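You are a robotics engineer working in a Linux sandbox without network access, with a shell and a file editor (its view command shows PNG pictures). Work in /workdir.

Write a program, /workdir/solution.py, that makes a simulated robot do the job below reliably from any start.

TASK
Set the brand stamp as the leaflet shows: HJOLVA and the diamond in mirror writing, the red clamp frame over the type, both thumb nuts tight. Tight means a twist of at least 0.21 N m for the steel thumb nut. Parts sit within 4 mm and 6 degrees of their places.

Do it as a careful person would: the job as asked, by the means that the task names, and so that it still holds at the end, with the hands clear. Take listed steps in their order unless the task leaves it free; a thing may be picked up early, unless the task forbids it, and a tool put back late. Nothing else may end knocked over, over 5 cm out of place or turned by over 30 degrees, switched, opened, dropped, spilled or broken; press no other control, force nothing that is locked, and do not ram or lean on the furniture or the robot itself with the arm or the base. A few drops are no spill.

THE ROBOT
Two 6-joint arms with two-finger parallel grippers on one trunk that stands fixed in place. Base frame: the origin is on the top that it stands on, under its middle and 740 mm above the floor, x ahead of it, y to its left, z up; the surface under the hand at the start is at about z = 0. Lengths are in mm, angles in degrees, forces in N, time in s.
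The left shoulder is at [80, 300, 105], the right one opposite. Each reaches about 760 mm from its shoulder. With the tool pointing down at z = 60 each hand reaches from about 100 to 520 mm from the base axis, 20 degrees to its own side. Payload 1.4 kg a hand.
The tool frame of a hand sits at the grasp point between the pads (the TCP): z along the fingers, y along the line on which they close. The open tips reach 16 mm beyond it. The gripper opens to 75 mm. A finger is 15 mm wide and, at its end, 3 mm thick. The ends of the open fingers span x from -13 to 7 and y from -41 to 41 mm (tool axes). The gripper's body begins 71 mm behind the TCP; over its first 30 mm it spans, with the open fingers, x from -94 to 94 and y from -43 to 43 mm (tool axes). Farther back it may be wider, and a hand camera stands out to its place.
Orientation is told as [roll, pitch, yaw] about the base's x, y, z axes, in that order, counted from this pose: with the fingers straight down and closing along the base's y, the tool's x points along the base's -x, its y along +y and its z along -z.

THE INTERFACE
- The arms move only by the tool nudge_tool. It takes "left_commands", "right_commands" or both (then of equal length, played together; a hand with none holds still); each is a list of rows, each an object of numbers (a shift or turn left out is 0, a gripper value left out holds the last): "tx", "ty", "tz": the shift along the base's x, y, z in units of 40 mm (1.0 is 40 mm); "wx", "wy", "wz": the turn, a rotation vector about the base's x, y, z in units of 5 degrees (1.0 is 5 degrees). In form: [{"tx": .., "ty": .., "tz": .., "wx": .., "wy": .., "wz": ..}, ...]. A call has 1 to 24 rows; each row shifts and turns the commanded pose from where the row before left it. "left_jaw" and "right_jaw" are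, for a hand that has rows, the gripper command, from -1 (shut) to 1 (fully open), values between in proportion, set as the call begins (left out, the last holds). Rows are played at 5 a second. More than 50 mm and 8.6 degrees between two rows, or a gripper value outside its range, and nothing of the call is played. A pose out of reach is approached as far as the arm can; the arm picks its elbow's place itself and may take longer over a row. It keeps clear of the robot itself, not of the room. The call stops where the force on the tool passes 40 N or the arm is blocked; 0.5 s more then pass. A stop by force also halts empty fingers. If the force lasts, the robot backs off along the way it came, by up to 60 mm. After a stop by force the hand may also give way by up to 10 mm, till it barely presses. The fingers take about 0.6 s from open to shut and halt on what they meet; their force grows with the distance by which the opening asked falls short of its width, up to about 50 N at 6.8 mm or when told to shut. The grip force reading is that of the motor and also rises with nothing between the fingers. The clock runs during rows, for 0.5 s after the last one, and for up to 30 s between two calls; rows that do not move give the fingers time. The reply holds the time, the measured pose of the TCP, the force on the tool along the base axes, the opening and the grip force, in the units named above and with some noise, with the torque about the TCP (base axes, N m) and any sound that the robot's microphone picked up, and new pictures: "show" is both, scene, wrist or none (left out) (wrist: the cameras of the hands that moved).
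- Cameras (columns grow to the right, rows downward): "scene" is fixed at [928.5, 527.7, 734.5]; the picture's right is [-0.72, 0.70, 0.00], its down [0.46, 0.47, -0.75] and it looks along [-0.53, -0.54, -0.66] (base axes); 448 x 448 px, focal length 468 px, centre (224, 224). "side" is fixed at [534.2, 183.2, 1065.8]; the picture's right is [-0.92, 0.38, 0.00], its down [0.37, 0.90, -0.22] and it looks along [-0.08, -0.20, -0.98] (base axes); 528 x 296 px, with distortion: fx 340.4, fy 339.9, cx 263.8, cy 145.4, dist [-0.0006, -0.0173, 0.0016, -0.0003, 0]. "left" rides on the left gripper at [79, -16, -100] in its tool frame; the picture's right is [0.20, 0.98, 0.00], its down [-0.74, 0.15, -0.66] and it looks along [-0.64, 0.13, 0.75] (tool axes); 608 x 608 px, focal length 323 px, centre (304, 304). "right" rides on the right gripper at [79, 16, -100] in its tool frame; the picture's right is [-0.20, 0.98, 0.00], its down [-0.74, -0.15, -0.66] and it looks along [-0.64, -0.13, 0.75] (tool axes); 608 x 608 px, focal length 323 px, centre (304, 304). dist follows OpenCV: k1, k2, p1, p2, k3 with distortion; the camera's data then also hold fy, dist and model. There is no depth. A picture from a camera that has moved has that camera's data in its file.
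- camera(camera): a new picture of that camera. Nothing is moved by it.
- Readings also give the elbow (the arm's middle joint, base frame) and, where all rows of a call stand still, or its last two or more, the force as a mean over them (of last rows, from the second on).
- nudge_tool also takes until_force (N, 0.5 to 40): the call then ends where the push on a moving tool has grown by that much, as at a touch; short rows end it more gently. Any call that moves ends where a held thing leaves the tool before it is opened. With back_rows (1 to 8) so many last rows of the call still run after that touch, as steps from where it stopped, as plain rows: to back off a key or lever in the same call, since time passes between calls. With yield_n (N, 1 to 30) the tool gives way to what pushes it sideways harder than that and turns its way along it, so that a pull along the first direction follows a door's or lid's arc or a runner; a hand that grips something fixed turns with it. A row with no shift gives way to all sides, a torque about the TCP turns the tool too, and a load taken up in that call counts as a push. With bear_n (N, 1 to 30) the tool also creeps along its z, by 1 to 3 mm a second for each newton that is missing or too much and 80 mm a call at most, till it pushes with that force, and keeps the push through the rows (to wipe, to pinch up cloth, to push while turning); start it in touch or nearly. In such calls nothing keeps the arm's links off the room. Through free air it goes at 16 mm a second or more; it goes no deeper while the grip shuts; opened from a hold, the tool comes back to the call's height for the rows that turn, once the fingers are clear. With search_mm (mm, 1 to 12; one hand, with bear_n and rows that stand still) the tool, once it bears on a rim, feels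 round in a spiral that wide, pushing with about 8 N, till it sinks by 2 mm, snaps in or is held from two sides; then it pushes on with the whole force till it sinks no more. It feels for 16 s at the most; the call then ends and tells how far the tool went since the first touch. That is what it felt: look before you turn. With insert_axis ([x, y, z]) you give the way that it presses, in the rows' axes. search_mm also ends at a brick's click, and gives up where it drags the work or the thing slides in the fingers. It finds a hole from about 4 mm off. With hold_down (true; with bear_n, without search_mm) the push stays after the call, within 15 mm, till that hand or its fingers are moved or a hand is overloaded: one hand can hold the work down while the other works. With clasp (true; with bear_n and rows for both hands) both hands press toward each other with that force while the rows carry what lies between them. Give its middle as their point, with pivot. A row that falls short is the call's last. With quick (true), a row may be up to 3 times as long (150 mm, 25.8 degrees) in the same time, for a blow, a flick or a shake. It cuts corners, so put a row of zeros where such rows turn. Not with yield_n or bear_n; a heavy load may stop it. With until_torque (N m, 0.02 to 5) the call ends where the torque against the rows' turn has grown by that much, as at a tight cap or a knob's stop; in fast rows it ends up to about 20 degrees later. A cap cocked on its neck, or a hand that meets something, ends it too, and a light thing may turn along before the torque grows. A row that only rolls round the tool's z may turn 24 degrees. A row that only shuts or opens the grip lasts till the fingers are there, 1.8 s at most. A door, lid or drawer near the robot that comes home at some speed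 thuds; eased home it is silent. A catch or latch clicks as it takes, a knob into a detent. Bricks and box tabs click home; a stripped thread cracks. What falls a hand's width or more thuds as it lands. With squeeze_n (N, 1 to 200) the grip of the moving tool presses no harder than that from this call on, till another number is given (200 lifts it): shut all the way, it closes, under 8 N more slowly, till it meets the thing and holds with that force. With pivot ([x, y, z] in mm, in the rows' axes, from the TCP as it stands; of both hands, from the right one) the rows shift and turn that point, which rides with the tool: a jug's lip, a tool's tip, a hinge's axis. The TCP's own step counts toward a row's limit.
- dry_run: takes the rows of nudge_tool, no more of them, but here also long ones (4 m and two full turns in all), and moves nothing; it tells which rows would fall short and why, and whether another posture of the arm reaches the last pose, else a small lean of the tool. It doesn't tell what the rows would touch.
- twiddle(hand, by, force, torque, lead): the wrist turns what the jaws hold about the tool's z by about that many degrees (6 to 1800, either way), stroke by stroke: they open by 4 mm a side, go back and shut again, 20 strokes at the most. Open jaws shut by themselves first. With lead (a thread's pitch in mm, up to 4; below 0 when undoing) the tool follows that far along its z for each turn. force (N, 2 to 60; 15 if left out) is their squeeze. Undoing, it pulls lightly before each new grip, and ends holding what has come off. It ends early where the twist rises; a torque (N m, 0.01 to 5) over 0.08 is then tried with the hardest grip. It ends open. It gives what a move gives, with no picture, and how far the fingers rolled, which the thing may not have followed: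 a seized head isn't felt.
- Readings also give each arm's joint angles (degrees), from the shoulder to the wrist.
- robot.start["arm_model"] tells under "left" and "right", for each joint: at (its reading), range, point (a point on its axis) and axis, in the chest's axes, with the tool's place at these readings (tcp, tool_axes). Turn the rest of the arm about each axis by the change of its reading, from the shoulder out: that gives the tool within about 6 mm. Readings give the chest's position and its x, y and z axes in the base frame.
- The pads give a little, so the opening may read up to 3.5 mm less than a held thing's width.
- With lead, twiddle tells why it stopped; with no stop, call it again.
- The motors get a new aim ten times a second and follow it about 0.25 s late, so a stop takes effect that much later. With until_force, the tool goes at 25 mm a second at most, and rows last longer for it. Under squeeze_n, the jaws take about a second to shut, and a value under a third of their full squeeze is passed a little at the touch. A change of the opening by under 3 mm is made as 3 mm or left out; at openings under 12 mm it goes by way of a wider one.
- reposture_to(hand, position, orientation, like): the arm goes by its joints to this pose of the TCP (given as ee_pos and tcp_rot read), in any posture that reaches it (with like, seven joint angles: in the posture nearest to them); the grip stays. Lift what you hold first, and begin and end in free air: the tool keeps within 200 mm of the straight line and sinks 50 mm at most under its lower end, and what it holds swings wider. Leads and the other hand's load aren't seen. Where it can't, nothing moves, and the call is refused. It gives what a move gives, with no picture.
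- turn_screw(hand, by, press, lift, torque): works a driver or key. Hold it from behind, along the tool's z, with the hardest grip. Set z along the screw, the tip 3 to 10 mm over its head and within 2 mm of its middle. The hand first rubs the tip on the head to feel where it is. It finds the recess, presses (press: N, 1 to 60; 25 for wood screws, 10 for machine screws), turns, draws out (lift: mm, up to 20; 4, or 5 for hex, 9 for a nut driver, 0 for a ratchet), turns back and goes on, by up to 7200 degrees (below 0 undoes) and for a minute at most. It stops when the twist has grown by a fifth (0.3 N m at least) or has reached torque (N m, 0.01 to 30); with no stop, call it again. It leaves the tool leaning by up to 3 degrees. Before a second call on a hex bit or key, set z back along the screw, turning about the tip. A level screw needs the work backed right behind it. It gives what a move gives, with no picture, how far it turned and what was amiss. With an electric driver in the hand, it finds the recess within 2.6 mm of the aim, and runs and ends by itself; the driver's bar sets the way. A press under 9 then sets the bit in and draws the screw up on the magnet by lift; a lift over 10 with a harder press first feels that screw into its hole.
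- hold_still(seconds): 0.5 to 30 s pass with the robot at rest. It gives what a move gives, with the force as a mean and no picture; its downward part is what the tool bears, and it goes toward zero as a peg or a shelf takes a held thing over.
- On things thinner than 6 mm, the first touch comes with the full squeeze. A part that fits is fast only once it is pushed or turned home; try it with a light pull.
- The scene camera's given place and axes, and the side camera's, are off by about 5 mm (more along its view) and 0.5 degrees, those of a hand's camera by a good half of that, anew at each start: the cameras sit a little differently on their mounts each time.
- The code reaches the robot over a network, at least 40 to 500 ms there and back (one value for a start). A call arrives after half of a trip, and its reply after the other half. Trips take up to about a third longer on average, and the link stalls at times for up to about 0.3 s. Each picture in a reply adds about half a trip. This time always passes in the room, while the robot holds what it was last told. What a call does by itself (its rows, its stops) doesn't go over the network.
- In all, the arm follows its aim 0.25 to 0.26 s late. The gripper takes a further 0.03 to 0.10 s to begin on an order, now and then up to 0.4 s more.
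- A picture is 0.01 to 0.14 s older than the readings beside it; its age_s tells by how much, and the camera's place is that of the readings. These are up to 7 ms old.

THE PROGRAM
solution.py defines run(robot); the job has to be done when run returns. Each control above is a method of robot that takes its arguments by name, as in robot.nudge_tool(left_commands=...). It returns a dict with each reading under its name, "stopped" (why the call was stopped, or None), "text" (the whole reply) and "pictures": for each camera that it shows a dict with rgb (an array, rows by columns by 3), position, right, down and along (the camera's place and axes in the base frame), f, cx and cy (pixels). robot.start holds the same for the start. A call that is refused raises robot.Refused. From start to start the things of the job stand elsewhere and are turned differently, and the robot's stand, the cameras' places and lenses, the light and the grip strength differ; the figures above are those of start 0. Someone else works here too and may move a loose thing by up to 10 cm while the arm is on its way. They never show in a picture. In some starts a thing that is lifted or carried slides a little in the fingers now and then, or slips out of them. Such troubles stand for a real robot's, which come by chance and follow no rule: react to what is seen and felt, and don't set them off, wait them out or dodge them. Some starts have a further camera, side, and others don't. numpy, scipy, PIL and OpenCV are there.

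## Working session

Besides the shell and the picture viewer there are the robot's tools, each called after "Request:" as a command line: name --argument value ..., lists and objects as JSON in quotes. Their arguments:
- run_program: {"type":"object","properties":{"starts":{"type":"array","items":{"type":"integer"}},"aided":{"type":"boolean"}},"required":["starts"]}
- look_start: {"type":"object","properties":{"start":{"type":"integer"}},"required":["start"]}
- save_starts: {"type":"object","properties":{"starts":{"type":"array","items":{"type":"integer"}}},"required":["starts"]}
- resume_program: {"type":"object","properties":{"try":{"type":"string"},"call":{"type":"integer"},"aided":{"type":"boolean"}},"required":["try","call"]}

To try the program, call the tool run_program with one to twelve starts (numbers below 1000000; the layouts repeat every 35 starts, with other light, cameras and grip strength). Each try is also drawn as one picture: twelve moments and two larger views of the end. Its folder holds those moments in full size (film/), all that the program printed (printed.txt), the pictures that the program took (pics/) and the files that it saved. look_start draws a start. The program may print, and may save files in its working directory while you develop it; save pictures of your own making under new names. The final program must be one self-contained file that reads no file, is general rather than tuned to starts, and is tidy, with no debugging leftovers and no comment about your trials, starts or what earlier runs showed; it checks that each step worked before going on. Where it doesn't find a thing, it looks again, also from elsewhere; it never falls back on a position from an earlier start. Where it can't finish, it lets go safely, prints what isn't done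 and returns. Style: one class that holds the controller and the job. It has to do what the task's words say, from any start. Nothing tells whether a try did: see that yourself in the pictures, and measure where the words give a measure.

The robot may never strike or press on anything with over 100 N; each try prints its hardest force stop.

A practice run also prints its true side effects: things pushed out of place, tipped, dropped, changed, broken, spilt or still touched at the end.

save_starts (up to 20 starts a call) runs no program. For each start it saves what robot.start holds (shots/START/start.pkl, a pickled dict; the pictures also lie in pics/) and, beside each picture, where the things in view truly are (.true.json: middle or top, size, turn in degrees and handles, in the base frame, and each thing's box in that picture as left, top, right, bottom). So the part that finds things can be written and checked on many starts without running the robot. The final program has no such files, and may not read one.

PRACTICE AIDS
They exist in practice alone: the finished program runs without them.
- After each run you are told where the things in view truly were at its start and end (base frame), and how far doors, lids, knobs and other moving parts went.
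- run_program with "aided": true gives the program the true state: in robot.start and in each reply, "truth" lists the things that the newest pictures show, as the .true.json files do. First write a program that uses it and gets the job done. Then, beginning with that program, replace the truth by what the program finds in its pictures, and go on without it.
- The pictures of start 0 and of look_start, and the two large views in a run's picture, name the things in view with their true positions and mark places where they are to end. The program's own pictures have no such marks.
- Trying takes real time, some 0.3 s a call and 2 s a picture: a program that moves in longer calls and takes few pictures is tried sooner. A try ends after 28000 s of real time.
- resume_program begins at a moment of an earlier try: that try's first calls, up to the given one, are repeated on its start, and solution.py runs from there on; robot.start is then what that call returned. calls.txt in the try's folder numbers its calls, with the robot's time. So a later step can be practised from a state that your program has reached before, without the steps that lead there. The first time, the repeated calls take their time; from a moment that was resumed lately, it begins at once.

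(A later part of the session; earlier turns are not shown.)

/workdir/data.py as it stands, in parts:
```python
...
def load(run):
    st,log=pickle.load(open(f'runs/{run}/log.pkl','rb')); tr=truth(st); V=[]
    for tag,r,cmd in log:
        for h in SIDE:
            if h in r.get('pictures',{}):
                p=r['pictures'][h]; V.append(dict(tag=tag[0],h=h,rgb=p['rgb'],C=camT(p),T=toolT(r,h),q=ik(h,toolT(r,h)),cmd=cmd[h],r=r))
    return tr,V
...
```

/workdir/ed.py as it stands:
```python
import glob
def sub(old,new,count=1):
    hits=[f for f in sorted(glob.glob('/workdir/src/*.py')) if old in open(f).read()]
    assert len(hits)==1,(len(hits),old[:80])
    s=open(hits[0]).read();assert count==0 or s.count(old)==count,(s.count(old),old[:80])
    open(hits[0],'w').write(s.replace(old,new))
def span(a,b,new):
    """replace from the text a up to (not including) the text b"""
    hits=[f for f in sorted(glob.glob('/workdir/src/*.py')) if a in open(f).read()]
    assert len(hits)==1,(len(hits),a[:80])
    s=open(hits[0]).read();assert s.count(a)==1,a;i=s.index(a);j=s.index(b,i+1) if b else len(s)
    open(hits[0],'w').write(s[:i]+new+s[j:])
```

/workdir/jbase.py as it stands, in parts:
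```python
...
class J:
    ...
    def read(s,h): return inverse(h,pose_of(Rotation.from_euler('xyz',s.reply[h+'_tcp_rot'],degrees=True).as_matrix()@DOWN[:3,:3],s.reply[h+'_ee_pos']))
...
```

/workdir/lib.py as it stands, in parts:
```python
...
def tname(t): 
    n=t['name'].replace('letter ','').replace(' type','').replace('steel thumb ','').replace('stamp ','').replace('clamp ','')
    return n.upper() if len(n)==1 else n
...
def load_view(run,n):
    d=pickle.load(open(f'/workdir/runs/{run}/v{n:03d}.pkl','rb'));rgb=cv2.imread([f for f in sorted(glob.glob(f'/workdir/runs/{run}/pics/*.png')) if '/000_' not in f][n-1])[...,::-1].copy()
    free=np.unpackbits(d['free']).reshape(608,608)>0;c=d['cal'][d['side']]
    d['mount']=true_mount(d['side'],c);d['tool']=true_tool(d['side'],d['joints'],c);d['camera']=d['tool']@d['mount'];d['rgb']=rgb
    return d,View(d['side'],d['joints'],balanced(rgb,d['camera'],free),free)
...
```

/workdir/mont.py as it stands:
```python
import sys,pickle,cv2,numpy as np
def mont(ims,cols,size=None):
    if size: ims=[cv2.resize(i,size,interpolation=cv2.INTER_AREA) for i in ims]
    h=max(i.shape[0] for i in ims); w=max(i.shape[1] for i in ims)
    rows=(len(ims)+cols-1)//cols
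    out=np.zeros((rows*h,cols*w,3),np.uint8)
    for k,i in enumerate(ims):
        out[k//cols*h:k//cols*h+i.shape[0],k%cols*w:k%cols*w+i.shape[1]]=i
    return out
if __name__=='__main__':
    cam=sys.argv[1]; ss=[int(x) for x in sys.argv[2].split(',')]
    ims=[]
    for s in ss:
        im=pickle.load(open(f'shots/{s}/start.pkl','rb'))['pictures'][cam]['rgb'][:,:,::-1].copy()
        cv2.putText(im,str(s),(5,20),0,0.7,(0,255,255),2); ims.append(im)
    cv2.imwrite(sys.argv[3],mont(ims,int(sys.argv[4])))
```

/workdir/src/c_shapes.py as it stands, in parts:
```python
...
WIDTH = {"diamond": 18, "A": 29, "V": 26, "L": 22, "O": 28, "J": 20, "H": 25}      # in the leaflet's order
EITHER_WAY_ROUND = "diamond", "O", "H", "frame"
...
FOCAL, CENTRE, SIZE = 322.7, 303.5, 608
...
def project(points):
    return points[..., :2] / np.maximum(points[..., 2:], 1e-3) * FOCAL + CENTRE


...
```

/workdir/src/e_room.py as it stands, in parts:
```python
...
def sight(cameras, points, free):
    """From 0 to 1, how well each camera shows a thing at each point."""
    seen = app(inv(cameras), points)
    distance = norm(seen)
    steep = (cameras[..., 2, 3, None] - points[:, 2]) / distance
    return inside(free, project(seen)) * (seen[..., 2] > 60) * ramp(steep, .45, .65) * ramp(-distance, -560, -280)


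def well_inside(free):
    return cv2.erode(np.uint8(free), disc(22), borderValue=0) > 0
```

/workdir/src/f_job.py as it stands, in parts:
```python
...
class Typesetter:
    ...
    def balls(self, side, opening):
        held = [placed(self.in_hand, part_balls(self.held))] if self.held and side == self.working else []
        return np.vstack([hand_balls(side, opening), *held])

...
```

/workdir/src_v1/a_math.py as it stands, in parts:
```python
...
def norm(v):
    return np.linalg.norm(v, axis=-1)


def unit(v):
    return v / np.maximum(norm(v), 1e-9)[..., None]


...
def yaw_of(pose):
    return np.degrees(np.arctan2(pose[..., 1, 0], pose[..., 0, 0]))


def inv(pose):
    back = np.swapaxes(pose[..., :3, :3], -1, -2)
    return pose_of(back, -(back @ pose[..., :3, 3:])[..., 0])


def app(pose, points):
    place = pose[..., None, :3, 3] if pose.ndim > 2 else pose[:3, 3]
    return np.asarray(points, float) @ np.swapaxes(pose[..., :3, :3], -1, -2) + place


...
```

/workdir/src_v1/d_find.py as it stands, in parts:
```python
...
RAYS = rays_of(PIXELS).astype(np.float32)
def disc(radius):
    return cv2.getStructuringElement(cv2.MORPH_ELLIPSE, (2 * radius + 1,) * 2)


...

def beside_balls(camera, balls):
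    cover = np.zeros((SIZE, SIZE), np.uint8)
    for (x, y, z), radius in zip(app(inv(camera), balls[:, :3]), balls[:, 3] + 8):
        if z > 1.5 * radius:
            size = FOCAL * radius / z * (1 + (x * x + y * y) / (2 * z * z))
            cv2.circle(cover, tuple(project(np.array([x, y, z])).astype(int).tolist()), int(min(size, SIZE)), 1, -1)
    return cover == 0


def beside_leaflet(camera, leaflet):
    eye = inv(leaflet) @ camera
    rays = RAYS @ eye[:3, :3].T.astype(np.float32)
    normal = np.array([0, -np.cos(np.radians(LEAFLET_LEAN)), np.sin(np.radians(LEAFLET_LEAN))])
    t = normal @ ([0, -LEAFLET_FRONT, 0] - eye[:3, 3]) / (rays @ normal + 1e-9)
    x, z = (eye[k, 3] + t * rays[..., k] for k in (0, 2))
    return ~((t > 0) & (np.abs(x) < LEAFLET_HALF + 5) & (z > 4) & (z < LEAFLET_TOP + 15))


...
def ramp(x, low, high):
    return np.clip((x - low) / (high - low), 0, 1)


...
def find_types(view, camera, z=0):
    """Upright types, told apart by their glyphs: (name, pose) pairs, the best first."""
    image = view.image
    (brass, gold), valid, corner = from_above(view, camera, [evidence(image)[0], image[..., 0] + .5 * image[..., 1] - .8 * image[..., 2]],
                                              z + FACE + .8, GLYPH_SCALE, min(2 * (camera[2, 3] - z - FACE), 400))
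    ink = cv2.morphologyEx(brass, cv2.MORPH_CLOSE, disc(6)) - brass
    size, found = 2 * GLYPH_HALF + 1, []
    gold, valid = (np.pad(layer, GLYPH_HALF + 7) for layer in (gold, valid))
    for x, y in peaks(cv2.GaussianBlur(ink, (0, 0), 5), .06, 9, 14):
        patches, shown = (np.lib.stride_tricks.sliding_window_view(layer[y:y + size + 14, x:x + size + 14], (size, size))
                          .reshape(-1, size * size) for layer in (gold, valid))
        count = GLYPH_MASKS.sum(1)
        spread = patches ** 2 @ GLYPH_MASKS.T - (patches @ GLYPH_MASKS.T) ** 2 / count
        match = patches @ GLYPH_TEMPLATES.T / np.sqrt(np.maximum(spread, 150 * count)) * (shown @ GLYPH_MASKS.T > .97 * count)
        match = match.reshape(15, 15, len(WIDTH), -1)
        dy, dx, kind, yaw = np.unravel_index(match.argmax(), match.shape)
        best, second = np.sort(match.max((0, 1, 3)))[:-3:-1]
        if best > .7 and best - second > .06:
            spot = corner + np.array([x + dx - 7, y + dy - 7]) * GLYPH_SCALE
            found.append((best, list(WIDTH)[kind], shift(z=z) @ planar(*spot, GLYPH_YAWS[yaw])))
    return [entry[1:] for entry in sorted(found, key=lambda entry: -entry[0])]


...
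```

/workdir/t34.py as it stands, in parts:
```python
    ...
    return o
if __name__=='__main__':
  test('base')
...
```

View /workdir/start0/pics/000_scene.png

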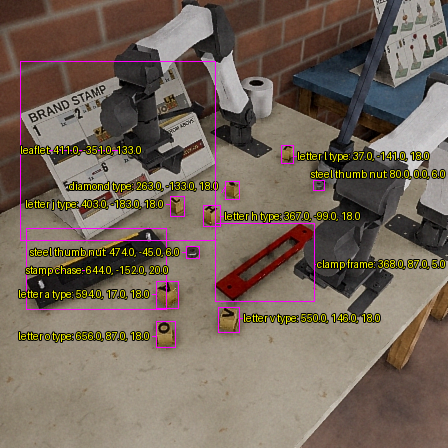

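Request:
run_program --starts '[8,17,15,34,1,2,5,7,9,11,13,14]' --aided true

```text
start 8: the program ran to its end; ended at 1157 s after 557 calls; force stops 0; side effects: none; picture: runs/018_start8/film.png
truly, at the start (base frame, mm): stamp chase middle [170.0, 29.0, 20.0], turned -110.0 degrees; diamond type middle [311.0, -224.0, 18.0], turned 126.0 degrees; letter a type middle [498.0, -282.0, 18.0], turned 153.0 degrees; letter v type middle [279.0, 365.0, 18.0], turned -102.0 degrees; letter l type middle [400.0, -141.0, 18.0], turned 47.0 degrees; letter o type middle [168.0, 391.0, 18.0], turned -48.0 degrees; letter j type middle [373.0, -218.0, 18.0], turned 118.0 degrees; letter h type middle [341.0, 220.0, 18.0], turned 59.0 degrees; clamp frame middle [362.0, 42.0, 5.0], turned -72.0 degrees; steel thumb nut middle [371.0, 362.0, 6.0], turned -112.0 degrees; steel thumb nut middle [180.0, -241.0, 6.0], turned 77.0 degrees; leaflet middle [638.0, 96.0, 133.0], turned -85.0 degrees; trial roll middle [690.0, -500.0, 49.0], turned -130.0 degrees
truly, at the end (base frame, mm): stamp chase middle [171.0, 29.0, 20.0], turned -110.0 degrees; diamond type middle [196.0, 101.0, 28.0], turned -110.0 degrees; letter a type middle [188.0, 79.0, 28.0], turned -110.0 degrees; letter v type middle [179.0, 53.0, 28.0], turned -110.0 degrees; letter l type middle [171.0, 31.0, 28.0], turned -110.0 degrees; letter j type middle [154.0, -16.0, 28.0], turned -110.0 degrees; letter h type middle [147.0, -37.0, 28.0], turned -109.0 degrees; clamp frame middle [170.0, 29.0, 23.0], turned -110.0 degrees; steel thumb nut middle [211.0, 143.0, 33.0], turned -173.0 degrees; steel thumb nut middle [130.0, -84.0, 33.0], turned 64.0 degrees; leaflet middle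 [638.0, 96.0, 133.0], turned -85.0 degrees
The stamp is set.

start 17: the program ran to its end; ended at 257 s after 85 calls; force stops 0; side effects: none; picture: runs/018_start17/film.png
truly, at the start (base frame, mm): stamp chase middle [391.0, 23.0, 20.0], turned -86.0 degrees; diamond type middle [113.0, 0.0, 18.0], turned -107.0 degrees; letter a type middle [297.0, -324.0, 18.0], turned 159.0 degrees; letter v type middle [411.0, 305.0, 18.0], turned -108.0 degrees; letter l type middle [144.0, -244.0, 18.0], turned -93.0 degrees; letter o type middle [209.0, 193.0, 18.0], turned -109.0 degrees; letter j type middle [374.0, -295.0, 18.0], turned -141.0 degrees; letter h type middle [206.0, -7.0, 18.0], turned 158.0 degrees; clamp frame middle [279.0, 102.0, 5.0], turned -93.0 degrees; steel thumb nut middle [504.0, 207.0, 6.0], turned 77.0 degrees; steel thumb nut middle [490.0, 52.0, 6.0], turned 62.0 degrees; leaflet middle [649.0, -24.0, 133.0], turned -91.0 degrees; trial roll middle [690.0, -500.0, 49.0], turned -130.0 degrees
truly, at the end (base frame, mm): stamp chase middle [391.0, 23.0, 20.0], turned -86.0 degrees; diamond type middle [113.0, 0.0, 18.0], turned -107.0 degrees; letter a type middle [297.0, -324.0, 18.0], turned 159.0 degrees; letter v type middle [411.0, 305.0, 18.0], turned -108.0 degrees; letter l type middle [144.0, -244.0, 18.0], turned -93.0 degrees; letter o type middle [209.0, 193.0, 18.0], turned -109.0 degrees; letter j type middle [374.0, -295.0, 18.0], turned -141.0 degrees; letter h type middle [206.0, -7.0, 18.0], turned 158.0 degrees; clamp frame middle [279.0, 102.0, 5.0], turned -93.0 degrees; steel thumb nut middle [504.0, 207.0, 6.0], turned 77.0 degrees; steel thumb nut middle [490.0, 52.0, 6.0], turned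 62.0 degrees
Giving up: the diamond cannot be found.
Not done: the diamond is not set, the A is not set, the V is not set, the L is not set, the O is not set, the J is not set, the H is not set, the frame is not set, the nut 1 is not set, the nut 2 is not set.

start 15: the program ran to its end; ended at 256 s after 89 calls; force stops 0; side effects: none; picture: runs/018_start15/film.png
truly, at the start (base frame, mm): stamp chase middle [402.0, 132.0, 20.0], turned -139.0 degrees; diamond type middle [393.0, -150.0, 18.0], turned 107.0 degrees; letter a type middle [185.0, 207.0, 18.0], turned 53.0 degrees; letter v type middle [518.0, 394.0, 18.0], turned -41.0 degrees; letter l type middle [194.0, 76.0, 18.0], turned -125.0 degrees; letter o type middle [288.0, 205.0, 18.0], turned -74.0 degrees; letter j type middle [244.0, 19.0, 18.0], turned -49.0 degrees; letter h type middle [666.0, 320.0, 18.0], turned 54.0 degrees; clamp frame middle [423.0, 464.0, 5.0], turned -112.0 degrees; steel thumb nut middle [571.0, 156.0, 6.0], turned -14.0 degrees; steel thumb nut middle [295.0, -17.0, 6.0], turned 125.0 degrees; trial roll middle [276.0, -488.0, 49.0], turned -175.0 degrees; leaflet middle [634.0, -16.0, 133.0], turned -128.0 degrees
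truly, at the end (base frame, mm): stamp chase middle [402.0, 132.0, 20.0], turned -139.0 degrees; diamond type middle [393.0, -150.0, 18.0], turned 107.0 degrees; letter a type middle [185.0, 207.0, 18.0], turned 53.0 degrees; letter v type middle [518.0, 394.0, 18.0], turned -41.0 degrees; letter l type middle [194.0, 76.0, 18.0], turned -125.0 degrees; letter o type middle [288.0, 205.0, 18.0], turned -74.0 degrees; letter j type middle [244.0, 19.0, 18.0], turned -49.0 degrees; letter h type middle [666.0, 320.0, 18.0], turned 54.0 degrees; clamp frame middle [423.0, 464.0, 5.0], turned -112.0 degrees; steel thumb nut middle [571.0, 156.0, 6.0], turned -14.0 degrees; steel thumb nut middle [295.0, -17.0, 6.0], turned 125.0 degrees; trial roll middle [276.0, -488.0, 49.0], turned -175.0 degrees
Giving up: the A cannot be found.
Not done: the diamond is not set, the A is not set, the V is not set, the L is not set, the O is not set, the J is not set, the H is not set, the frame is not set, the nut 1 is not set, the nut 2 is not set.

start 34: the program ran to its end; ended at 1530 s after 822 calls; force stops 0; side effects: none; picture: runs/018_start34/film.png
truly, at the start (base frame, mm): stamp chase middle [468.0, -94.0, 20.0], turned -174.0 degrees; diamond type middle [277.0, -245.0, 18.0], turned -9.0 degrees; letter a type middle [137.0, -32.0, 18.0], turned 86.0 degrees; letter v type middle [588.0, -191.0, 18.0], turned -37.0 degrees; letter l type middle [124.0, -116.0, 18.0], turned -98.0 degrees; letter o type middle [676.0, -93.0, 18.0], turned -76.0 degrees; letter j type middle [370.0, 179.0, 18.0], turned 14.0 degrees; letter h type middle [598.0, 107.0, 18.0], turned 135.0 degrees; clamp frame middle [505.0, 24.0, 5.0], turned 176.0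 degrees; steel thumb nut middle [466.0, 152.0, 6.0], turned 122.0 degrees; steel thumb nut middle [242.0, 128.0, 6.0], turned -18.0 degrees; leaflet middle [571.0, -342.0, 133.0], turned -178.0 degrees
truly, at the end (base frame, mm): stamp chase middle [468.0, -94.0, 20.0], turned -174.0 degrees; diamond type middle [543.0, -86.0, 28.0], turned 6.0 degrees; letter a type middle [520.0, -88.0, 28.0], turned -174.0 degrees; letter v type middle [492.0, -91.0, 28.0], turned -174.0 degrees; letter l type middle [469.0, -94.0, 28.0], turned -174.0 degrees; letter o type middle [444.0, -97.0, 28.0], turned -174.0 degrees; letter j type middle [420.0, -99.0, 28.0], turned -174.0 degrees; letter h type middle [396.0, -101.0, 28.0], turned -174.0 degrees; clamp frame middle [468.0, -94.0, 23.0], turned -174.0 degrees; steel thumb nut middle [587.0, -82.0, 33.0], turned 102.0 degrees; steel thumb nut middle [348.0, -106.0, 33.0], turned -59.0 degrees; leaflet middle [571.0, -342.0, 133.0], turned -178.0 degrees; trial roll middle [-100.0, -390.0, 49.0], turned 140.0 degrees
Trying again: the fingers did not get hold of the nut 1.
Trying again: the fingers did not get hold of the nut 1.
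Trying again: the fingers did not get hold of the nut 1.
The stamp is set.

start 1: the program ran to its end; ended at 1423 s after 675 calls; force stops 0; side effects: none; picture: runs/018_start1/film.png
truly, at the start (base frame, mm): stamp chase middle [382.0, 43.0, 20.0], turned -90.0 degrees; diamond type middle [333.0, -362.0, 18.0], turned -162.0 degrees; letter a type middle [447.0, -221.0, 18.0], turned 70.0 degrees; letter v type middle [373.0, 314.0, 18.0], turned -141.0 degrees; letter l type middle [193.0, -100.0, 18.0], turned 11.0 degrees; letter o type middle [266.0, 228.0, 18.0], turned 29.0 degrees; letter j type middle [478.0, -9.0, 18.0], turned 32.0 degrees; letter h type middle [422.0, 411.0, 18.0], turned -152.0 degrees; clamp frame middle [138.0, 94.0, 5.0], turned 3.0 degrees; steel thumb nut middle [395.0, 253.0, 6.0], turned 80.0 degrees; steel thumb nut middle [229.0, 13.0, 6.0], turned 83.0 degrees; trial roll middle [690.0, -500.0, 49.0], turned -130.0 degrees; leaflet middle [657.0, 20.0, 133.0], turned -88.0 degrees
truly, at the end (base frame, mm): stamp chase middle [382.0, 43.0, 20.0], turned -90.0 degrees; diamond type middle [382.0, 119.0, 28.0], turned -90.0 degrees; letter a type middle [382.0, 96.0, 28.0], turned -90.0 degrees; letter v type middle [382.0, 68.0, 28.0], turned -90.0 degrees; letter l type middle [381.0, 44.0, 28.0], turned -90.0 degrees; letter o type middle [381.0, 19.0, 28.0], turned -90.0 degrees; letter j type middle [381.0, -5.0, 28.0], turned -90.0 degrees; letter h type middle [381.0, -27.0, 28.0], turned 90.0 degrees; clamp frame middle [381.0, 42.0, 23.0], turned -90.0 degrees; steel thumb nut middle [382.0, 163.0, 33.0], turned 69.0 degrees; steel thumb nut middle [382.0, -77.0, 33.0], turned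 48.0 degrees
Trying again: the chase was not seen under the hand.
The stamp is set.

start 2: the program ran to its end; ended at 810 s after 378 calls; force stops 0; side effects: none; picture: runs/018_start2/film.png
truly, at the start (base frame, mm): stamp chase middle [394.0, 69.0, 20.0], turned -104.0 degrees; diamond type middle [522.0, -272.0, 18.0], turned -174.0 degrees; letter a type middle [396.0, -156.0, 18.0], turned 30.0 degrees; letter v type middle [308.0, 320.0, 18.0], turned -150.0 degrees; letter l type middle [270.0, -275.0, 18.0], turned -60.0 degrees; letter o type middle [514.0, 51.0, 18.0], turned 23.0 degrees; letter j type middle [161.0, 38.0, 18.0], turned -109.0 degrees; letter h type middle [374.0, 277.0, 18.0], turned 160.0 degrees; clamp frame middle [270.0, 1.0, 5.0], turned 91.0 degrees; steel thumb nut middle [416.0, 389.0, 6.0], turned 24.0 degrees; steel thumb nut middle [340.0, -169.0, 6.0], turned -106.0 degrees; leaflet middle [649.0, 109.0, 133.0], turned -90.0 degrees; trial roll middle [690.0, -500.0, 49.0], turned -130.0 degrees
truly, at the end (base frame, mm): stamp chase middle [394.0, 69.0, 20.0], turned -104.0 degrees; diamond type middle [413.0, 143.0, 28.0], turned -105.0 degrees; letter a type middle [407.0, 120.0, 28.0], turned -105.0 degrees; letter v type middle [400.0, 93.0, 28.0], turned -105.0 degrees; letter l type middle [394.0, 70.0, 28.0], turned -105.0 degrees; letter o type middle [387.0, 45.0, 28.0], turned 75.0 degrees; letter j type middle [208.0, 58.0, 15.0], turned -95.0 degrees; letter h type middle [374.0, 277.0, 18.0], turned 160.0 degrees; clamp frame middle [270.0, 1.0, 5.0], turned 91.0 degrees; steel thumb nut middle [416.0, 389.0, 6.0], turned 24.0 degrees; steel thumb nut middle [340.0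, -169.0, 6.0], turned -106.0 degrees; leaflet middle [649.0, 109.0, 133.0], turned -90.0 degrees
Trying again: the V was not seen under the hand.
Trying again: the right arm was stopped: stopped in row 7 (right hand): the held thing left the tool; the commanded pose is now the measured one.
Giving up: the J cannot be found.
Not done: the J is not set, the H is not set, the frame is not set, the nut 1 is not set, the nut 2 is not set.

start 5: the program ran to its end; ended at 1578 s after 736 calls; force stops 0; side effects: none; picture: runs/018_start5/film.png
truly, at the start (base frame, mm): stamp chase middle [397.0, 107.0, 20.0], turned -94.0 degrees; diamond type middle [315.0, -132.0, 18.0], turned 168.0 degrees; letter a type middle [450.0, -196.0, 18.0], turned 150.0 degrees; letter v type middle [355.0, 469.0, 18.0], turned 71.0 degrees; letter l type middle [425.0, -137.0, 18.0], turned -71.0 degrees; letter o type middle [436.0, 357.0, 18.0], turned 73.0 degrees; letter j type middle [233.0, -108.0, 18.0], turned 64.0 degrees; letter h type middle [480.0, 292.0, 18.0], turned -14.0 degrees; clamp frame middle [212.0, 207.0, 5.0], turned 116.0 degrees; steel thumb nut middle [238.0, 404.0, 6.0], turned -88.0 degrees; steel thumb nut middle [304.0, -33.0, 6.0], turned 86.0 degrees; trial roll middle [690.0, -400.0, 49.0], turned -130.0 degrees
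truly, at the end (base frame, mm): stamp chase middle [397.0, 107.0, 20.0], turned -94.0 degrees; diamond type middle [402.0, 182.0, 28.0], turned 86.0 degrees; letter a type middle [400.0, 159.0, 28.0], turned -94.0 degrees; letter v type middle [399.0, 131.0, 28.0], turned -94.0 degrees; letter l type middle [397.0, 108.0, 28.0], turned -94.0 degrees; letter o type middle [395.0, 83.0, 28.0], turned -94.0 degrees; letter j type middle [394.0, 59.0, 28.0], turned -94.0 degrees; letter h type middle [392.0, 36.0, 28.0], turned -94.0 degrees; clamp frame middle [397.0, 106.0, 23.0], turned -94.0 degrees; steel thumb nut middle [405.0, 226.0, 33.0], turned -49.0 degrees; steel thumb nut middle [389.0, -13.0, 33.0], turned 53.0 degrees; leaflet middle [639.0, 169.0, 133.0], turned -93.0 degrees
Trying again: the frame does not go down.
Trying again: the frame does not go down.
Trying again: the frame does not go down.
Trying again: the frame does not go down.
Trying again: the fingers did not get hold of the nut 2.
The stamp is set.

start 7: the program ran to its end; ended at 1185 s after 620 calls; force stops 0; side effects: none; picture: runs/018_start7/film.png
truly, at the start (base frame, mm): stamp chase middle [401.0, 241.0, 20.0], turned -92.0 degrees; diamond type middle [184.0, 120.0, 18.0], turned 176.0 degrees; letter a type middle [165.0, -92.0, 18.0], turned -175.0 degrees; letter v type middle [156.0, 412.0, 18.0], turned -150.0 degrees; letter l type middle [238.0, -41.0, 18.0], turned 81.0 degrees; letter o type middle [403.0, 502.0, 18.0], turned 108.0 degrees; letter j type middle [399.0, -111.0, 18.0], turned 102.0 degrees; letter h type middle [459.0, 495.0, 18.0], turned 151.0 degrees; clamp frame middle [292.0, 221.0, 5.0], turned -87.0 degrees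; steel thumb nut middle [310.0, 416.0, 6.0], turned 151.0 degrees; steel thumb nut middle [222.0, 243.0, 6.0], turned -174.0 degrees; trial roll middle [690.0, -350.0, 49.0], turned -130.0 degrees
truly, at the end (base frame, mm): stamp chase middle [401.0, 241.0, 20.0], turned -93.0 degrees; diamond type middle [404.0, 317.0, 28.0], turned 87.0 degrees; letter a type middle [403.0, 294.0, 28.0], turned -93.0 degrees; letter v type middle [401.0, 266.0, 28.0], turned -93.0 degrees; letter l type middle [400.0, 242.0, 28.0], turned -93.0 degrees; letter o type middle [399.0, 217.0, 28.0], turned -92.0 degrees; letter j type middle [398.0, 193.0, 28.0], turned -92.0 degrees; letter h type middle [397.0, 171.0, 28.0], turned 88.0 degrees; clamp frame middle [400.0, 242.0, 23.0], turned 88.0 degrees; steel thumb nut middle [406.0, 361.0, 33.0], turned 113.0 degrees; steel thumb nut middle [395.0, 121.0, 33.0], turned 86.0 degrees; leaflet middle [571.0, 191.0, 133.0], turned -86.0 degrees
The stamp is set.

start 9: the program ran to its end; ended at 1629 s after 679 calls; force stops 0; side effects: none; picture: runs/018_start9/film.png
truly, at the start (base frame, mm): stamp chase middle [387.0, 56.0, 20.0], turned 89.0 degrees; diamond type middle [173.0, -14.0, 18.0], turned 66.0 degrees; letter a type middle [301.0, -131.0, 18.0], turned -129.0 degrees; letter v type middle [321.0, 408.0, 18.0], turned 102.0 degrees; letter l type middle [463.0, -101.0, 18.0], turned 73.0 degrees; letter o type middle [479.0, 7.0, 18.0], turned -153.0 degrees; letter j type middle [174.0, -120.0, 18.0], turned -47.0 degrees; letter h type middle [497.0, 156.0, 18.0], turned 72.0 degrees; clamp frame middle [190.0, 224.0, 5.0], turned 91.0 degrees; steel thumb nut middle [300.0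, 66.0, 6.0], turned 53.0 degrees; steel thumb nut middle [493.0, -185.0, 6.0], turned 107.0 degrees; leaflet middle [649.0, 97.0, 133.0], turned -92.0 degrees; trial roll middle [690.0, -500.0, 49.0], turned -130.0 degrees
truly, at the end (base frame, mm): stamp chase middle [387.0, 55.0, 20.0], turned 89.0 degrees; diamond type middle [386.0, -21.0, 28.0], turned 89.0 degrees; letter a type middle [386.0, 3.0, 28.0], turned 89.0 degrees; letter v type middle [386.0, 30.0, 28.0], turned 89.0 degrees; letter l type middle [387.0, 54.0, 28.0], turned 89.0 degrees; letter o type middle [387.0, 79.0, 28.0], turned -91.0 degrees; letter j type middle [387.0, 103.0, 28.0], turned 89.0 degrees; letter h type middle [388.0, 126.0, 28.0], turned 89.0 degrees; clamp frame middle [386.0, 55.0, 23.0], turned 89.0 degrees; steel thumb nut middle [388.0, 175.0, 33.0], turned 101.0 degrees; steel thumb nut middle [386.0, -65.0, 33.0], turned 151.0 degrees; leaflet middle [649.0, 97.0, 133.0], turned -92.0 degrees
Trying again: the chase has been moved.
Trying again: the chase was not seen under the hand.
Trying again: the chase was not seen under the hand.
The stamp is set.

start 11: the program ran to its end; ended at 1111 s after 565 calls; force stops 0; side effects: none; picture: runs/018_start11/film.png
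truly, at the start (base frame, mm): stamp chase middle [412.0, 20.0, 20.0], turned 81.0 degrees; diamond type middle [268.0, -130.0, 18.0], turned -153.0 degrees; letter a type middle [420.0, -251.0, 18.0], turned -48.0 degrees; letter v type middle [388.0, 377.0, 18.0], turned 148.0 degrees; letter l type middle [328.0, -228.0, 18.0], turned -140.0 degrees; letter o type middle [386.0, 252.0, 18.0], turned -37.0 degrees; letter j type middle [198.0, -81.0, 18.0], turned 153.0 degrees; letter h type middle [462.0, 270.0, 18.0], turned -6.0 degrees; clamp frame middle [273.0, 122.0, 5.0], turned -95.0 degrees; steel thumb nut middle [172.0, 323.0, 6.0], turned 74.0 degrees; steel thumb nut middle [157.0, 8.0, 6.0], turned 116.0 degrees; leaflet middle [614.0, 17.0, 133.0], turned -86.0 degrees; trial roll middle [690.0, -500.0, 49.0], turned -130.0 degrees
truly, at the end (base frame, mm): stamp chase middle [412.0, 20.0, 20.0], turned 81.0 degrees; diamond type middle [400.0, -55.0, 28.0], turned -99.0 degrees; letter a type middle [403.0, -32.0, 28.0], turned 81.0 degrees; letter v type middle [408.0, -5.0, 28.0], turned 81.0 degrees; letter l type middle [412.0, 19.0, 28.0], turned 81.0 degrees; letter o type middle [416.0, 43.0, 28.0], turned -99.0 degrees; letter j type middle [420.0, 67.0, 28.0], turned 81.0 degrees; letter h type middle [424.0, 89.0, 28.0], turned -99.0 degrees; clamp frame middle [412.0, 20.0, 23.0], turned -100.0 degrees; steel thumb nut middle [432.0, 138.0, 33.0], turned -128.0 degrees; steel thumb nut middle [393.0, -99.0, 33.0], turned 69.0 degrees
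The stamp is set.

start 13: the program ran to its end; ended at 1379 s after 613 calls; force stops 0; side effects: none; picture: runs/018_start13/film.png
truly, at the start (base frame, mm): stamp chase middle [366.0, 59.0, 20.0], turned -97.0 degrees; diamond type middle [313.0, -233.0, 18.0], turned -176.0 degrees; letter a type middle [448.0, -149.0, 18.0], turned -150.0 degrees; letter v type middle [181.0, 286.0, 18.0], turned 50.0 degrees; letter l type middle [173.0, -8.0, 18.0], turned 124.0 degrees; letter o type middle [423.0, 265.0, 18.0], turned -25.0 degrees; letter j type middle [364.0, -136.0, 18.0], turned -10.0 degrees; letter h type middle [370.0, 352.0, 18.0], turned -95.0 degrees; clamp frame middle [246.0, 47.0, 5.0], turned -89.0 degrees; steel thumb nut middle [321.0, 269.0, 6.0], turned -19.0 degrees; steel thumb nut middle [106.0, -82.0, 6.0], turned 164.0 degrees; leaflet middle [629.0, 107.0, 133.0], turned -98.0 degrees
truly, at the end (base frame, mm): stamp chase middle [366.0, 59.0, 20.0], turned -97.0 degrees; diamond type middle [375.0, 134.0, 28.0], turned -97.0 degrees; letter a type middle [372.0, 111.0, 28.0], turned -97.0 degrees; letter v type middle [369.0, 84.0, 28.0], turned -97.0 degrees; letter l type middle [366.0, 60.0, 28.0], turned -97.0 degrees; letter o type middle [363.0, 35.0, 28.0], turned -97.0 degrees; letter j type middle [361.0, 11.0, 28.0], turned -97.0 degrees; letter h type middle [358.0, -11.0, 28.0], turned 83.0 degrees; clamp frame middle [365.0, 58.0, 23.0], turned -97.0 degrees; steel thumb nut middle [380.0, 178.0, 33.0], turned -151.0 degrees; steel thumb nut middle [352.0, -60.0, 33.0], turned -127.0 degrees; leaflet middle [629.0, 107.0, 133.0], turned -98.0 degrees
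Trying again: the fingers did not get hold of the nut 2.
The stamp is set.

start 14: the program ran to its end; ended at 1394 s after 745 calls; force stops 0; side effects: none; picture: runs/018_start14/film.png
truly, at the start (base frame, mm): stamp chase middle [462.0, 139.0, 20.0], turned -141.0 degrees; diamond type middle [245.0, 262.0, 18.0], turned -119.0 degrees; letter a type middle [252.0, -26.0, 18.0], turned -87.0 degrees; letter v type middle [501.0, 359.0, 18.0], turned -82.0 degrees; letter l type middle [159.0, 3.0, 18.0], turned 63.0 degrees; letter o type middle [312.0, 237.0, 18.0], turned 71.0 degrees; letter j type middle [333.0, -84.0, 18.0], turned -28.0 degrees; letter h type middle [611.0, 134.0, 18.0], turned -2.0 degrees; clamp frame middle [362.0, 188.0, 5.0], turned -133.0 degrees; steel thumb nut middle [380.0, 396.0, 6.0], turned -130.0 degrees; steel thumb nut middle [238.0, -158.0, 6.0], turned 80.0 degrees; leaflet middle [665.0, -37.0, 133.0], turned -133.0 degrees
truly, at the end (base frame, mm): stamp chase middle [462.0, 138.0, 20.0], turned -141.0 degrees; diamond type middle [522.0, 186.0, 28.0], turned -141.0 degrees; letter a type middle [503.0, 172.0, 28.0], turned -141.0 degrees; letter v type middle [482.0, 154.0, 28.0], turned -141.0 degrees; letter l type middle [463.0, 139.0, 28.0], turned -141.0 degrees; letter o type middle [444.0, 124.0, 28.0], turned 39.0 degrees; letter j type middle [425.0, 108.0, 28.0], turned -140.0 degrees; letter h type middle [406.0, 94.0, 28.0], turned 40.0 degrees; clamp frame middle [462.0, 138.0, 23.0], turned -141.0 degrees; steel thumb nut middle [556.0, 213.0, 33.0], turned -138.0 degrees; steel thumb nut middle [369.0, 64.0, 33.0], turned 90.0 degrees; trial roll middle [276.0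, -488.0, 49.0], turned -175.0 degrees
Trying again: the chase was not seen under the hand.
Trying again: the nut 1 does not go onto its stud.
Trying again: the fingers did not get hold of the nut 1.
The stamp is set.
```

```bash
cd /workdir && for s in 17 15; do echo "== $s"; grep -n "leaflet\|  no \|MAP\|CAL" runs/018_start$s/log.txt | cut -c1-210 | head -24; done; grep -c look runs/018_start17/log.txt; echo; grep -A14 "PLAN J" runs/018_start2/log.txt | cut -c1-170 | head -40
```

```text
== 17
10:  14 leaflet {'left': 1, 'right': -1} [656.  -28.  -91.6] 0.84
12:  28   no nut 1 q 0.68 n 53 [1.  0.7]
19:  32   no nut 1 q 0.69 n 51 [1.  0.7]
30:  48   no frame q 1.00 n 38 [0.4 0.9]
31:  48   no nut 1 q 0.73 n 52 [1.  0.6]
37:  53   no chase q 1.00 n 35 [0.1 1. ]
38:  53   no nut 1 q 0.75 n 52 [1.  0.7]
49:  83   no nut 1 q 0.68 n 53 [1.  0.7]
67: 138   no nut 1 q 0.92 n 52 [1.  0.7]
80: 161   no nut 1 q 0.69 n 52 [1.  0.7]
90: 182   no nut 1 q 0.78 n 51 [1.  0.6]
103: 234   no nut 1 q 0.69 n 52 [1.  0.8]
109: 257 MAP {'V': [411.8, 304.9, -108.1], 'J': [373.9, -295.9, -140.8], 'nut 1': [489.8, 52.2, -0.6], 'nut 2': [503.8, 207.2, 1.8], 'H': [205.9, -8.1, -22.4], 'frame': [278.6, 102.1, 87.4], 'chase': [391.5, 22
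110: 257 CAL left [-0.43, -0.61, -0.14, -1.6, 1.49, 0.98, -7.04, -1.96, 2.23, 0.01, 0.18, 1.02, -1.34, -1.36, 0.15, 0.04, 0.03]
111: 257 CAL right [-0.31, 0.33, -0.3, -0.24, 1.01, 1.48, 0.45, -2.78, -1.25, -0.05, -0.84, 3.13, -0.44, -1.41, 0.12, 0.21, 0.09]
== 15
7:   8   no diamond q 0.69 n 16 [0.5 0.8]
11:  12   no diamond q 1.00 n 24 [0.6 0.4]
12:  12   no chase q 0.62 n 29 [0.2 0.7]
13:  12 leaflet {'left': 1, 'right': -1} [ 642.   -21.  -130.3] 0.70
15:  24   no nut 1 q 0.92 n 53 [1.  0.7]
16:  24   no nut 1 q 0.62 n 52 [1.  0.7]
23:  28   no nut 1 q 0.69 n 52 [1.  0.8]
24:  28   no nut 1 q 0.75 n 51 [1.  0.7]
30:  34   no nut 1 q 0.75 n 52 [1.  0.8]
36:  39   no nut 1 q 0.79 n 52 [1.  0.6]
39:  46   no chase q 1.00 n 27 [0. 1.]
40:  46   no nut 1 q 0.73 n 52 [1.  0.7]
50:  74   no chase q 0.70 n 93 [0.7 0.8]
51:  74   no nut 1 q 0.88 n 52 [1.  0.7]
58:  97   no chase q 0.65 n 105 [0.9 0.7]
62: 113   no nut 1 q 0.83 n 52 [1.  0.7]
63: 113   no nut 1 q 0.82 n 51 [1.  0.7]
68: 125   no nut 1 q 0.78 n 51 [1.  0.8]
76: 151   no nut 1 q 0.62 n 52 [1.  0.8]
81: 156   no chase q 0.91 n 23 [0.2 0.8]
89: 174   no frame q 1.00 n 25 [0.3 1. ]
97: 212   no nut 1 q 0.63 n 52 [1.  0.8]
102: 222   no chase q 0.96 n 25 [0.1 0.9]
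103: 222   no nut 1 q 0.96 n 53 [1.  0.7]
34

 569 PLAN J 3.8 right [  6.8  -0.   32.4  31.3  -0.  177.3] 0.0 [np.float64(50.0), True]
 574 look right
 574   no nut 1 q 0.64 n 53 [1.  0.6]
 574   saw J q 0.99 n 75 s 8 
 574   saw chase q 1.00 n 99 s 2 
 574   saw frame q 0.97 n 92 s 7 
 580 look right
 580   saw J q 0.96 n 84 s 5 
 580   saw chase q 1.00 n 89 s 4 
 580   saw frame q 1.00 n 71 s 3 
 584   pre [-0.4  1.1 -0.3 -0.  -0.2  0.1]
 586   shut 25.7
 589 FIT J
 592 TROUBLE the right arm was stopped: stopped in row 7 (right hand): the held thing left the tool; the commanded pose is now the measured one
 598 look right
```

```bash
cd /workdir && cat t35.py; cat s.py
```

```text
exec(open('/workdir/lib.py').read())
for run,p in (('017_start8',(498,-282,20)),('017_start17',(144,-244,20))):
  o=[]
  for n in range(1,len(glob.glob(f'runs/{run}/v*.pkl'))+1):
    d,v=load_view(run,n);P=np.array([p],float);a=sight(d['camera'],P,well_inside(v.free))[0];b=sight(d['camera'],P,np.ones((608,608),bool))[0]
    if b>0: o.append('%d%s %.1f/%.1f %s'%(n,d['side'][0],a,b,[k for k,_ in find_types(v,d['camera'])]))
  print(run,o)
pts=grid(np.arange(20,860,56),np.arange(-520,100,56),[20])
for side in ['right']:
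    q=viewpoints(side);gap=clearance(arm_balls(side,q,CALIBRATION,hand_balls(side,14)),Room([],None,None,45));q=q[gap>22]
    s=sight(true_tool(side,q,CALIBRATION)@MOUNT[side],pts,well_inside(beside_hand(MOUNT[side],14)));print(len(q));print((s>.8).sum(0).reshape(15,-1))
# s.py run t1 t2 ... : montage of the wrist pictures nearest to these times, with the believed poses drawn
exec(open('/workdir/lib.py').read())
args=sys.argv[1:];ims=[];raw='raw' in args;args=[a for a in args if a!='raw'];sc=1.
for a in args:
    if '_start' in a: run=a;continue
    if a.startswith('x'): sc=float(a[1:]);continue
    n=view_at(run,float(a));d,v=load_view(run,n);back=inv(d['camera'])
    scene=[(SHAPE[k],back@p) for k,p in d['poses'].items()]+[(SHAPE[k],back@d['poses']['chase']@p) for k,p in d['seated'].items()]
    if d['held']: scene.append((SHAPE[d['held']],inv(d['mount'])@d['in_hand']))
    im=d['rgb'][...,::-1].copy() if raw else overlay(v,scene)
    cv2.putText(im,'%s %d'%(run,d['t']),(5,20),0,.6,(0,0,255),2);ims.append(cv2.resize(im,None,fx=sc,fy=sc,interpolation=cv2.INTER_AREA))
c=min(len(ims),int(1300/ims[0].shape[1]) or 1)
while len(ims)%c: ims.append(ims[0]*0)
cv2.imwrite('v/a.png',np.vstack([np.hstack(ims[i:i+c]) for i in range(0,len(ims),c)]))
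```

```bash
cd /workdir && cat > t36.py <<'EOF'
exec(open('/workdir/lib.py').read())
for run,p in (('018_start17',(113,0,20)),('018_start15',(185,207,20))):
  o=[]
  for n in range(1,len(glob.glob(f'runs/{run}/v*.pkl'))+1):
    d,v=load_view(run,n);P=np.array([p],float);a=sight(d['camera'],P,well_inside(v.free))[0];b=sight(d['camera'],P,np.ones((608,608),bool))[0]
    if b>0: o.append('%d%s t%d %.1f/%.1f %s'%(n,d['side'][0],d['t'],a,b,[k for k,_ in find_types(v,d['camera'])]))
  print(run,o)
EOF
python3 t36.py; grep -n "diamond" runs/018_start17/log.txt | cut -c1-150| head; grep -n " A " runs/018_start15/log.txt | cut -c1-150 | head
```

```text
018_start17 ["6r t32 0.8/0.8 ['O', 'V', 'H', 'L']", "8l t48 1.0/1.0 ['A', 'O', 'J', 'H', 'L']", "9l t52 1.0/1.0 ['O', 'J', 'J']", "15l t96 0.9/0.9 ['O']", "25r t175 0.0/0.8 ['L', 'O']", "32l t233 0.1/0.1 ['O', 'V']"]
018_start15 ["6l t27 0.9/0.9 ['J', 'diamond']", "7l t33 0.8/0.8 ['O', 'H']", "8l t39 0.1/0.1 ['diamond']", "18r t113 0.9/0.9 ['O']", "22r t150 1.0/1.0 ['L', 'J', 'O']", "23r t156 0.0/0.0 ['diamond']", '26r t185 0.0/0.8 []']
```

```bash
cd /workdir && rm -f v/a.png; python3 s.py x0.7 018_start17 32 48 52 018_start15 27 113 150
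```

```text
(no output)
```

View /workdir/v/a.png

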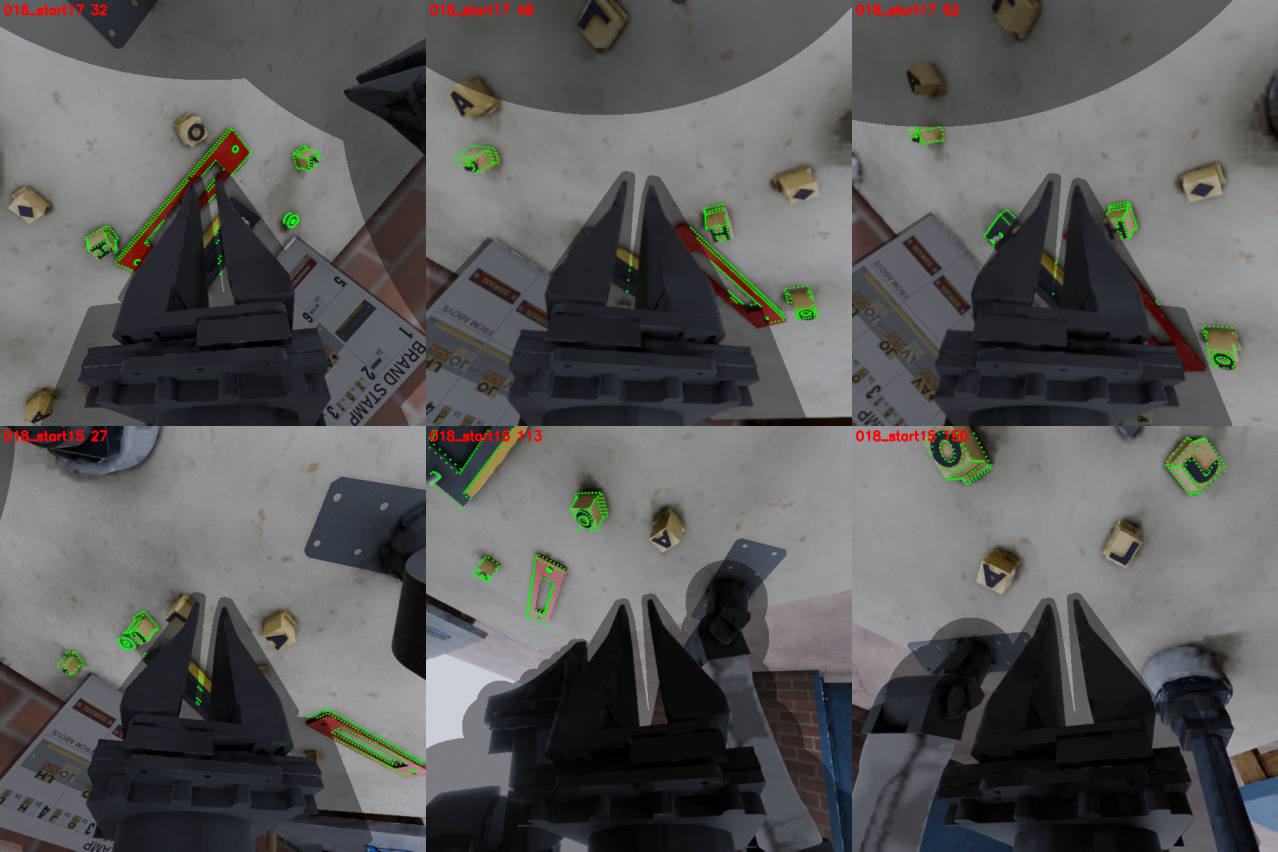

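```bash
cd /workdir && cat > t37.py <<'EOF'
# build a test set for find_types: views with upright types in good sight
exec(open('/workdir/lib.py').read())
import random
out=[]
for run in sorted(glob.glob('runs/01[78]_start*')):
    run=run[5:];N=len(glob.glob(f'runs/{run}/v*.pkl'))
    for n in range(1,N+1):
        if n>14 and n%3: continue
        d,v=load_view(run,n)
        if not d['truth']: continue
        T={tname(t):t for t in d['truth']};c=[]
        for k in WIDTH:
            if k in T and abs(T[k]['centre'][2]-18)<1.1 and k!=d['held']:
                P=np.array([[*T[k]['centre'][:2],35.]]);s=sight(d['camera'],P,well_inside(v.free))[0]
                if s>.4: c.append((k,P[0],T[k]['yaw'],s))
        if c: out.append((run,n,c))
pickle.dump(out,open('types.pkl','wb'));print(len(out),sum(len(c) for *_,c in out))
EOF
cat > t38.py <<'EOF'
exec(open('/workdir/lib.py').read())
from multiprocessing import Pool
cv2.setNumThreads(1)
S=pickle.load(open('/workdir/types.pkl','rb'))
def one(a):
    run,n,c=a;d,v=load_view(run,n);F=find_types(v,d['camera']);r=[]
    for k,P,yaw,s in c:
        near=[(m,p) for m,p in F if norm(p[:2,3]-P[:2])<28]
        ok=[p for m,p in near if m==k]
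        st='ok' if ok else 'wrong' if near else 'miss'
        if ok:
            e=(yaw_of(ok[0])-yaw+180)%360-180
            if k in EITHER_WAY_ROUND: e=(e+90)%180-90
            if abs(e)>20 and k!='O': st='yaw'
        r.append((st,run,n,k,s,P))
    return r,len(F)
if __name__=='__main__':
    import os,time,collections;t0=time.time()
    with Pool(os.cpu_count()) as p: R=p.map(one,S)
    A=[x for r,_ in R for x in r];print(collections.Counter(x[0] for x in A),collections.Counter(x[0] for x in A if x[4]>.8),'proposals',sum(n for _,n in R),'%.0fs'%(time.time()-t0))
    print(collections.Counter(x[3] for x in A if x[0]!='ok'))
    bad=[x for x in A if x[0]!='ok' and x[4]>.75];ims=[]
    for st,run,n,k,s,P in bad[::max(1,len(bad)//60)][:60]:
        d,v=load_view(run,n);u=project(app(inv(d['camera']),P));im=cv2.getRectSubPix(np.clip(v.image,0,255).astype(np.uint8)[...,::-1].copy(),(100,100),tuple(u.tolist()))
        cv2.putText(im,st+' '+k,(2,10),0,.35,(0,0,255),1);ims.append(im)
    while len(ims)%12: ims.append(ims[0]*0)
    cv2.imwrite('v/a.png',np.vstack([np.hstack(ims[i:i+12]) for i in range(0,len(ims),12)]))
EOF
nproc; export OMP_NUM_THREADS=1 OPENBLAS_NUM_THREADS=1; time python3 t37.py; rm -f v/a.png; python3 t38.py
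```

```text
2
314 428
Counter({'ok': 365, 'miss': 58, 'wrong': 4, 'yaw': 1}) Counter({'ok': 286, 'miss': 36, 'wrong': 2, 'yaw': 1}) proposals 494 14s
Counter({'L': 16, 'V': 11, 'A': 10, 'diamond': 9, 'J': 8, 'H': 5, 'O': 4})
real	0m46.658s
user	0m43.050s
sys	0m0.651s
```

View /workdir/v/a.png

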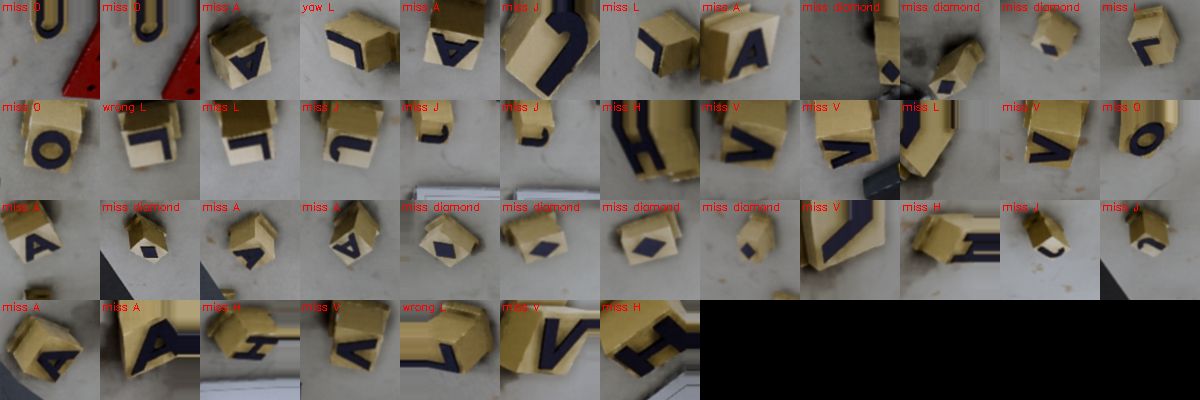

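```bash
cd /workdir && export OMP_NUM_THREADS=1 OPENBLAS_NUM_THREADS=1 && python3 - <<'EOF'
from ed import *
sub('''    ink = cv2.morphologyEx(brass, cv2.MORPH_CLOSE, disc(6)) - brass
''','''    ink = ramp(cv2.morphologyEx(gold, cv2.MORPH_BLACKHAT, disc(7)), 35, 80) * ramp(-gold, -60, -25) * cv2.dilate(brass, disc(14)) * valid
''')
span('def beside_balls(camera, balls):','def beside_leaflet(','''def beside_balls(camera, balls):
    centres = app(inv(camera), balls[:, :3])
    edge = np.sqrt(np.maximum(norm(centres) ** 2 - (balls[:, 3] + 10) ** 2, 0))
    cover = (unit(RAYS[2::4, 2::4]) @ centres.T > edge).any(-1)
    return cv2.resize(np.uint8(cover), (SIZE, SIZE), interpolation=cv2.INTER_NEAREST) == 0


''')
EOF
rm -f v/a.png; python3 t38.py
```

```text
Counter({'ok': 397, 'miss': 29, 'wrong': 2}) Counter({'ok': 306, 'miss': 17, 'wrong': 2}) proposals 574 15s
Counter({'V': 10, 'L': 6, 'H': 5, 'A': 4, 'O': 3, 'diamond': 2, 'J': 1})
```

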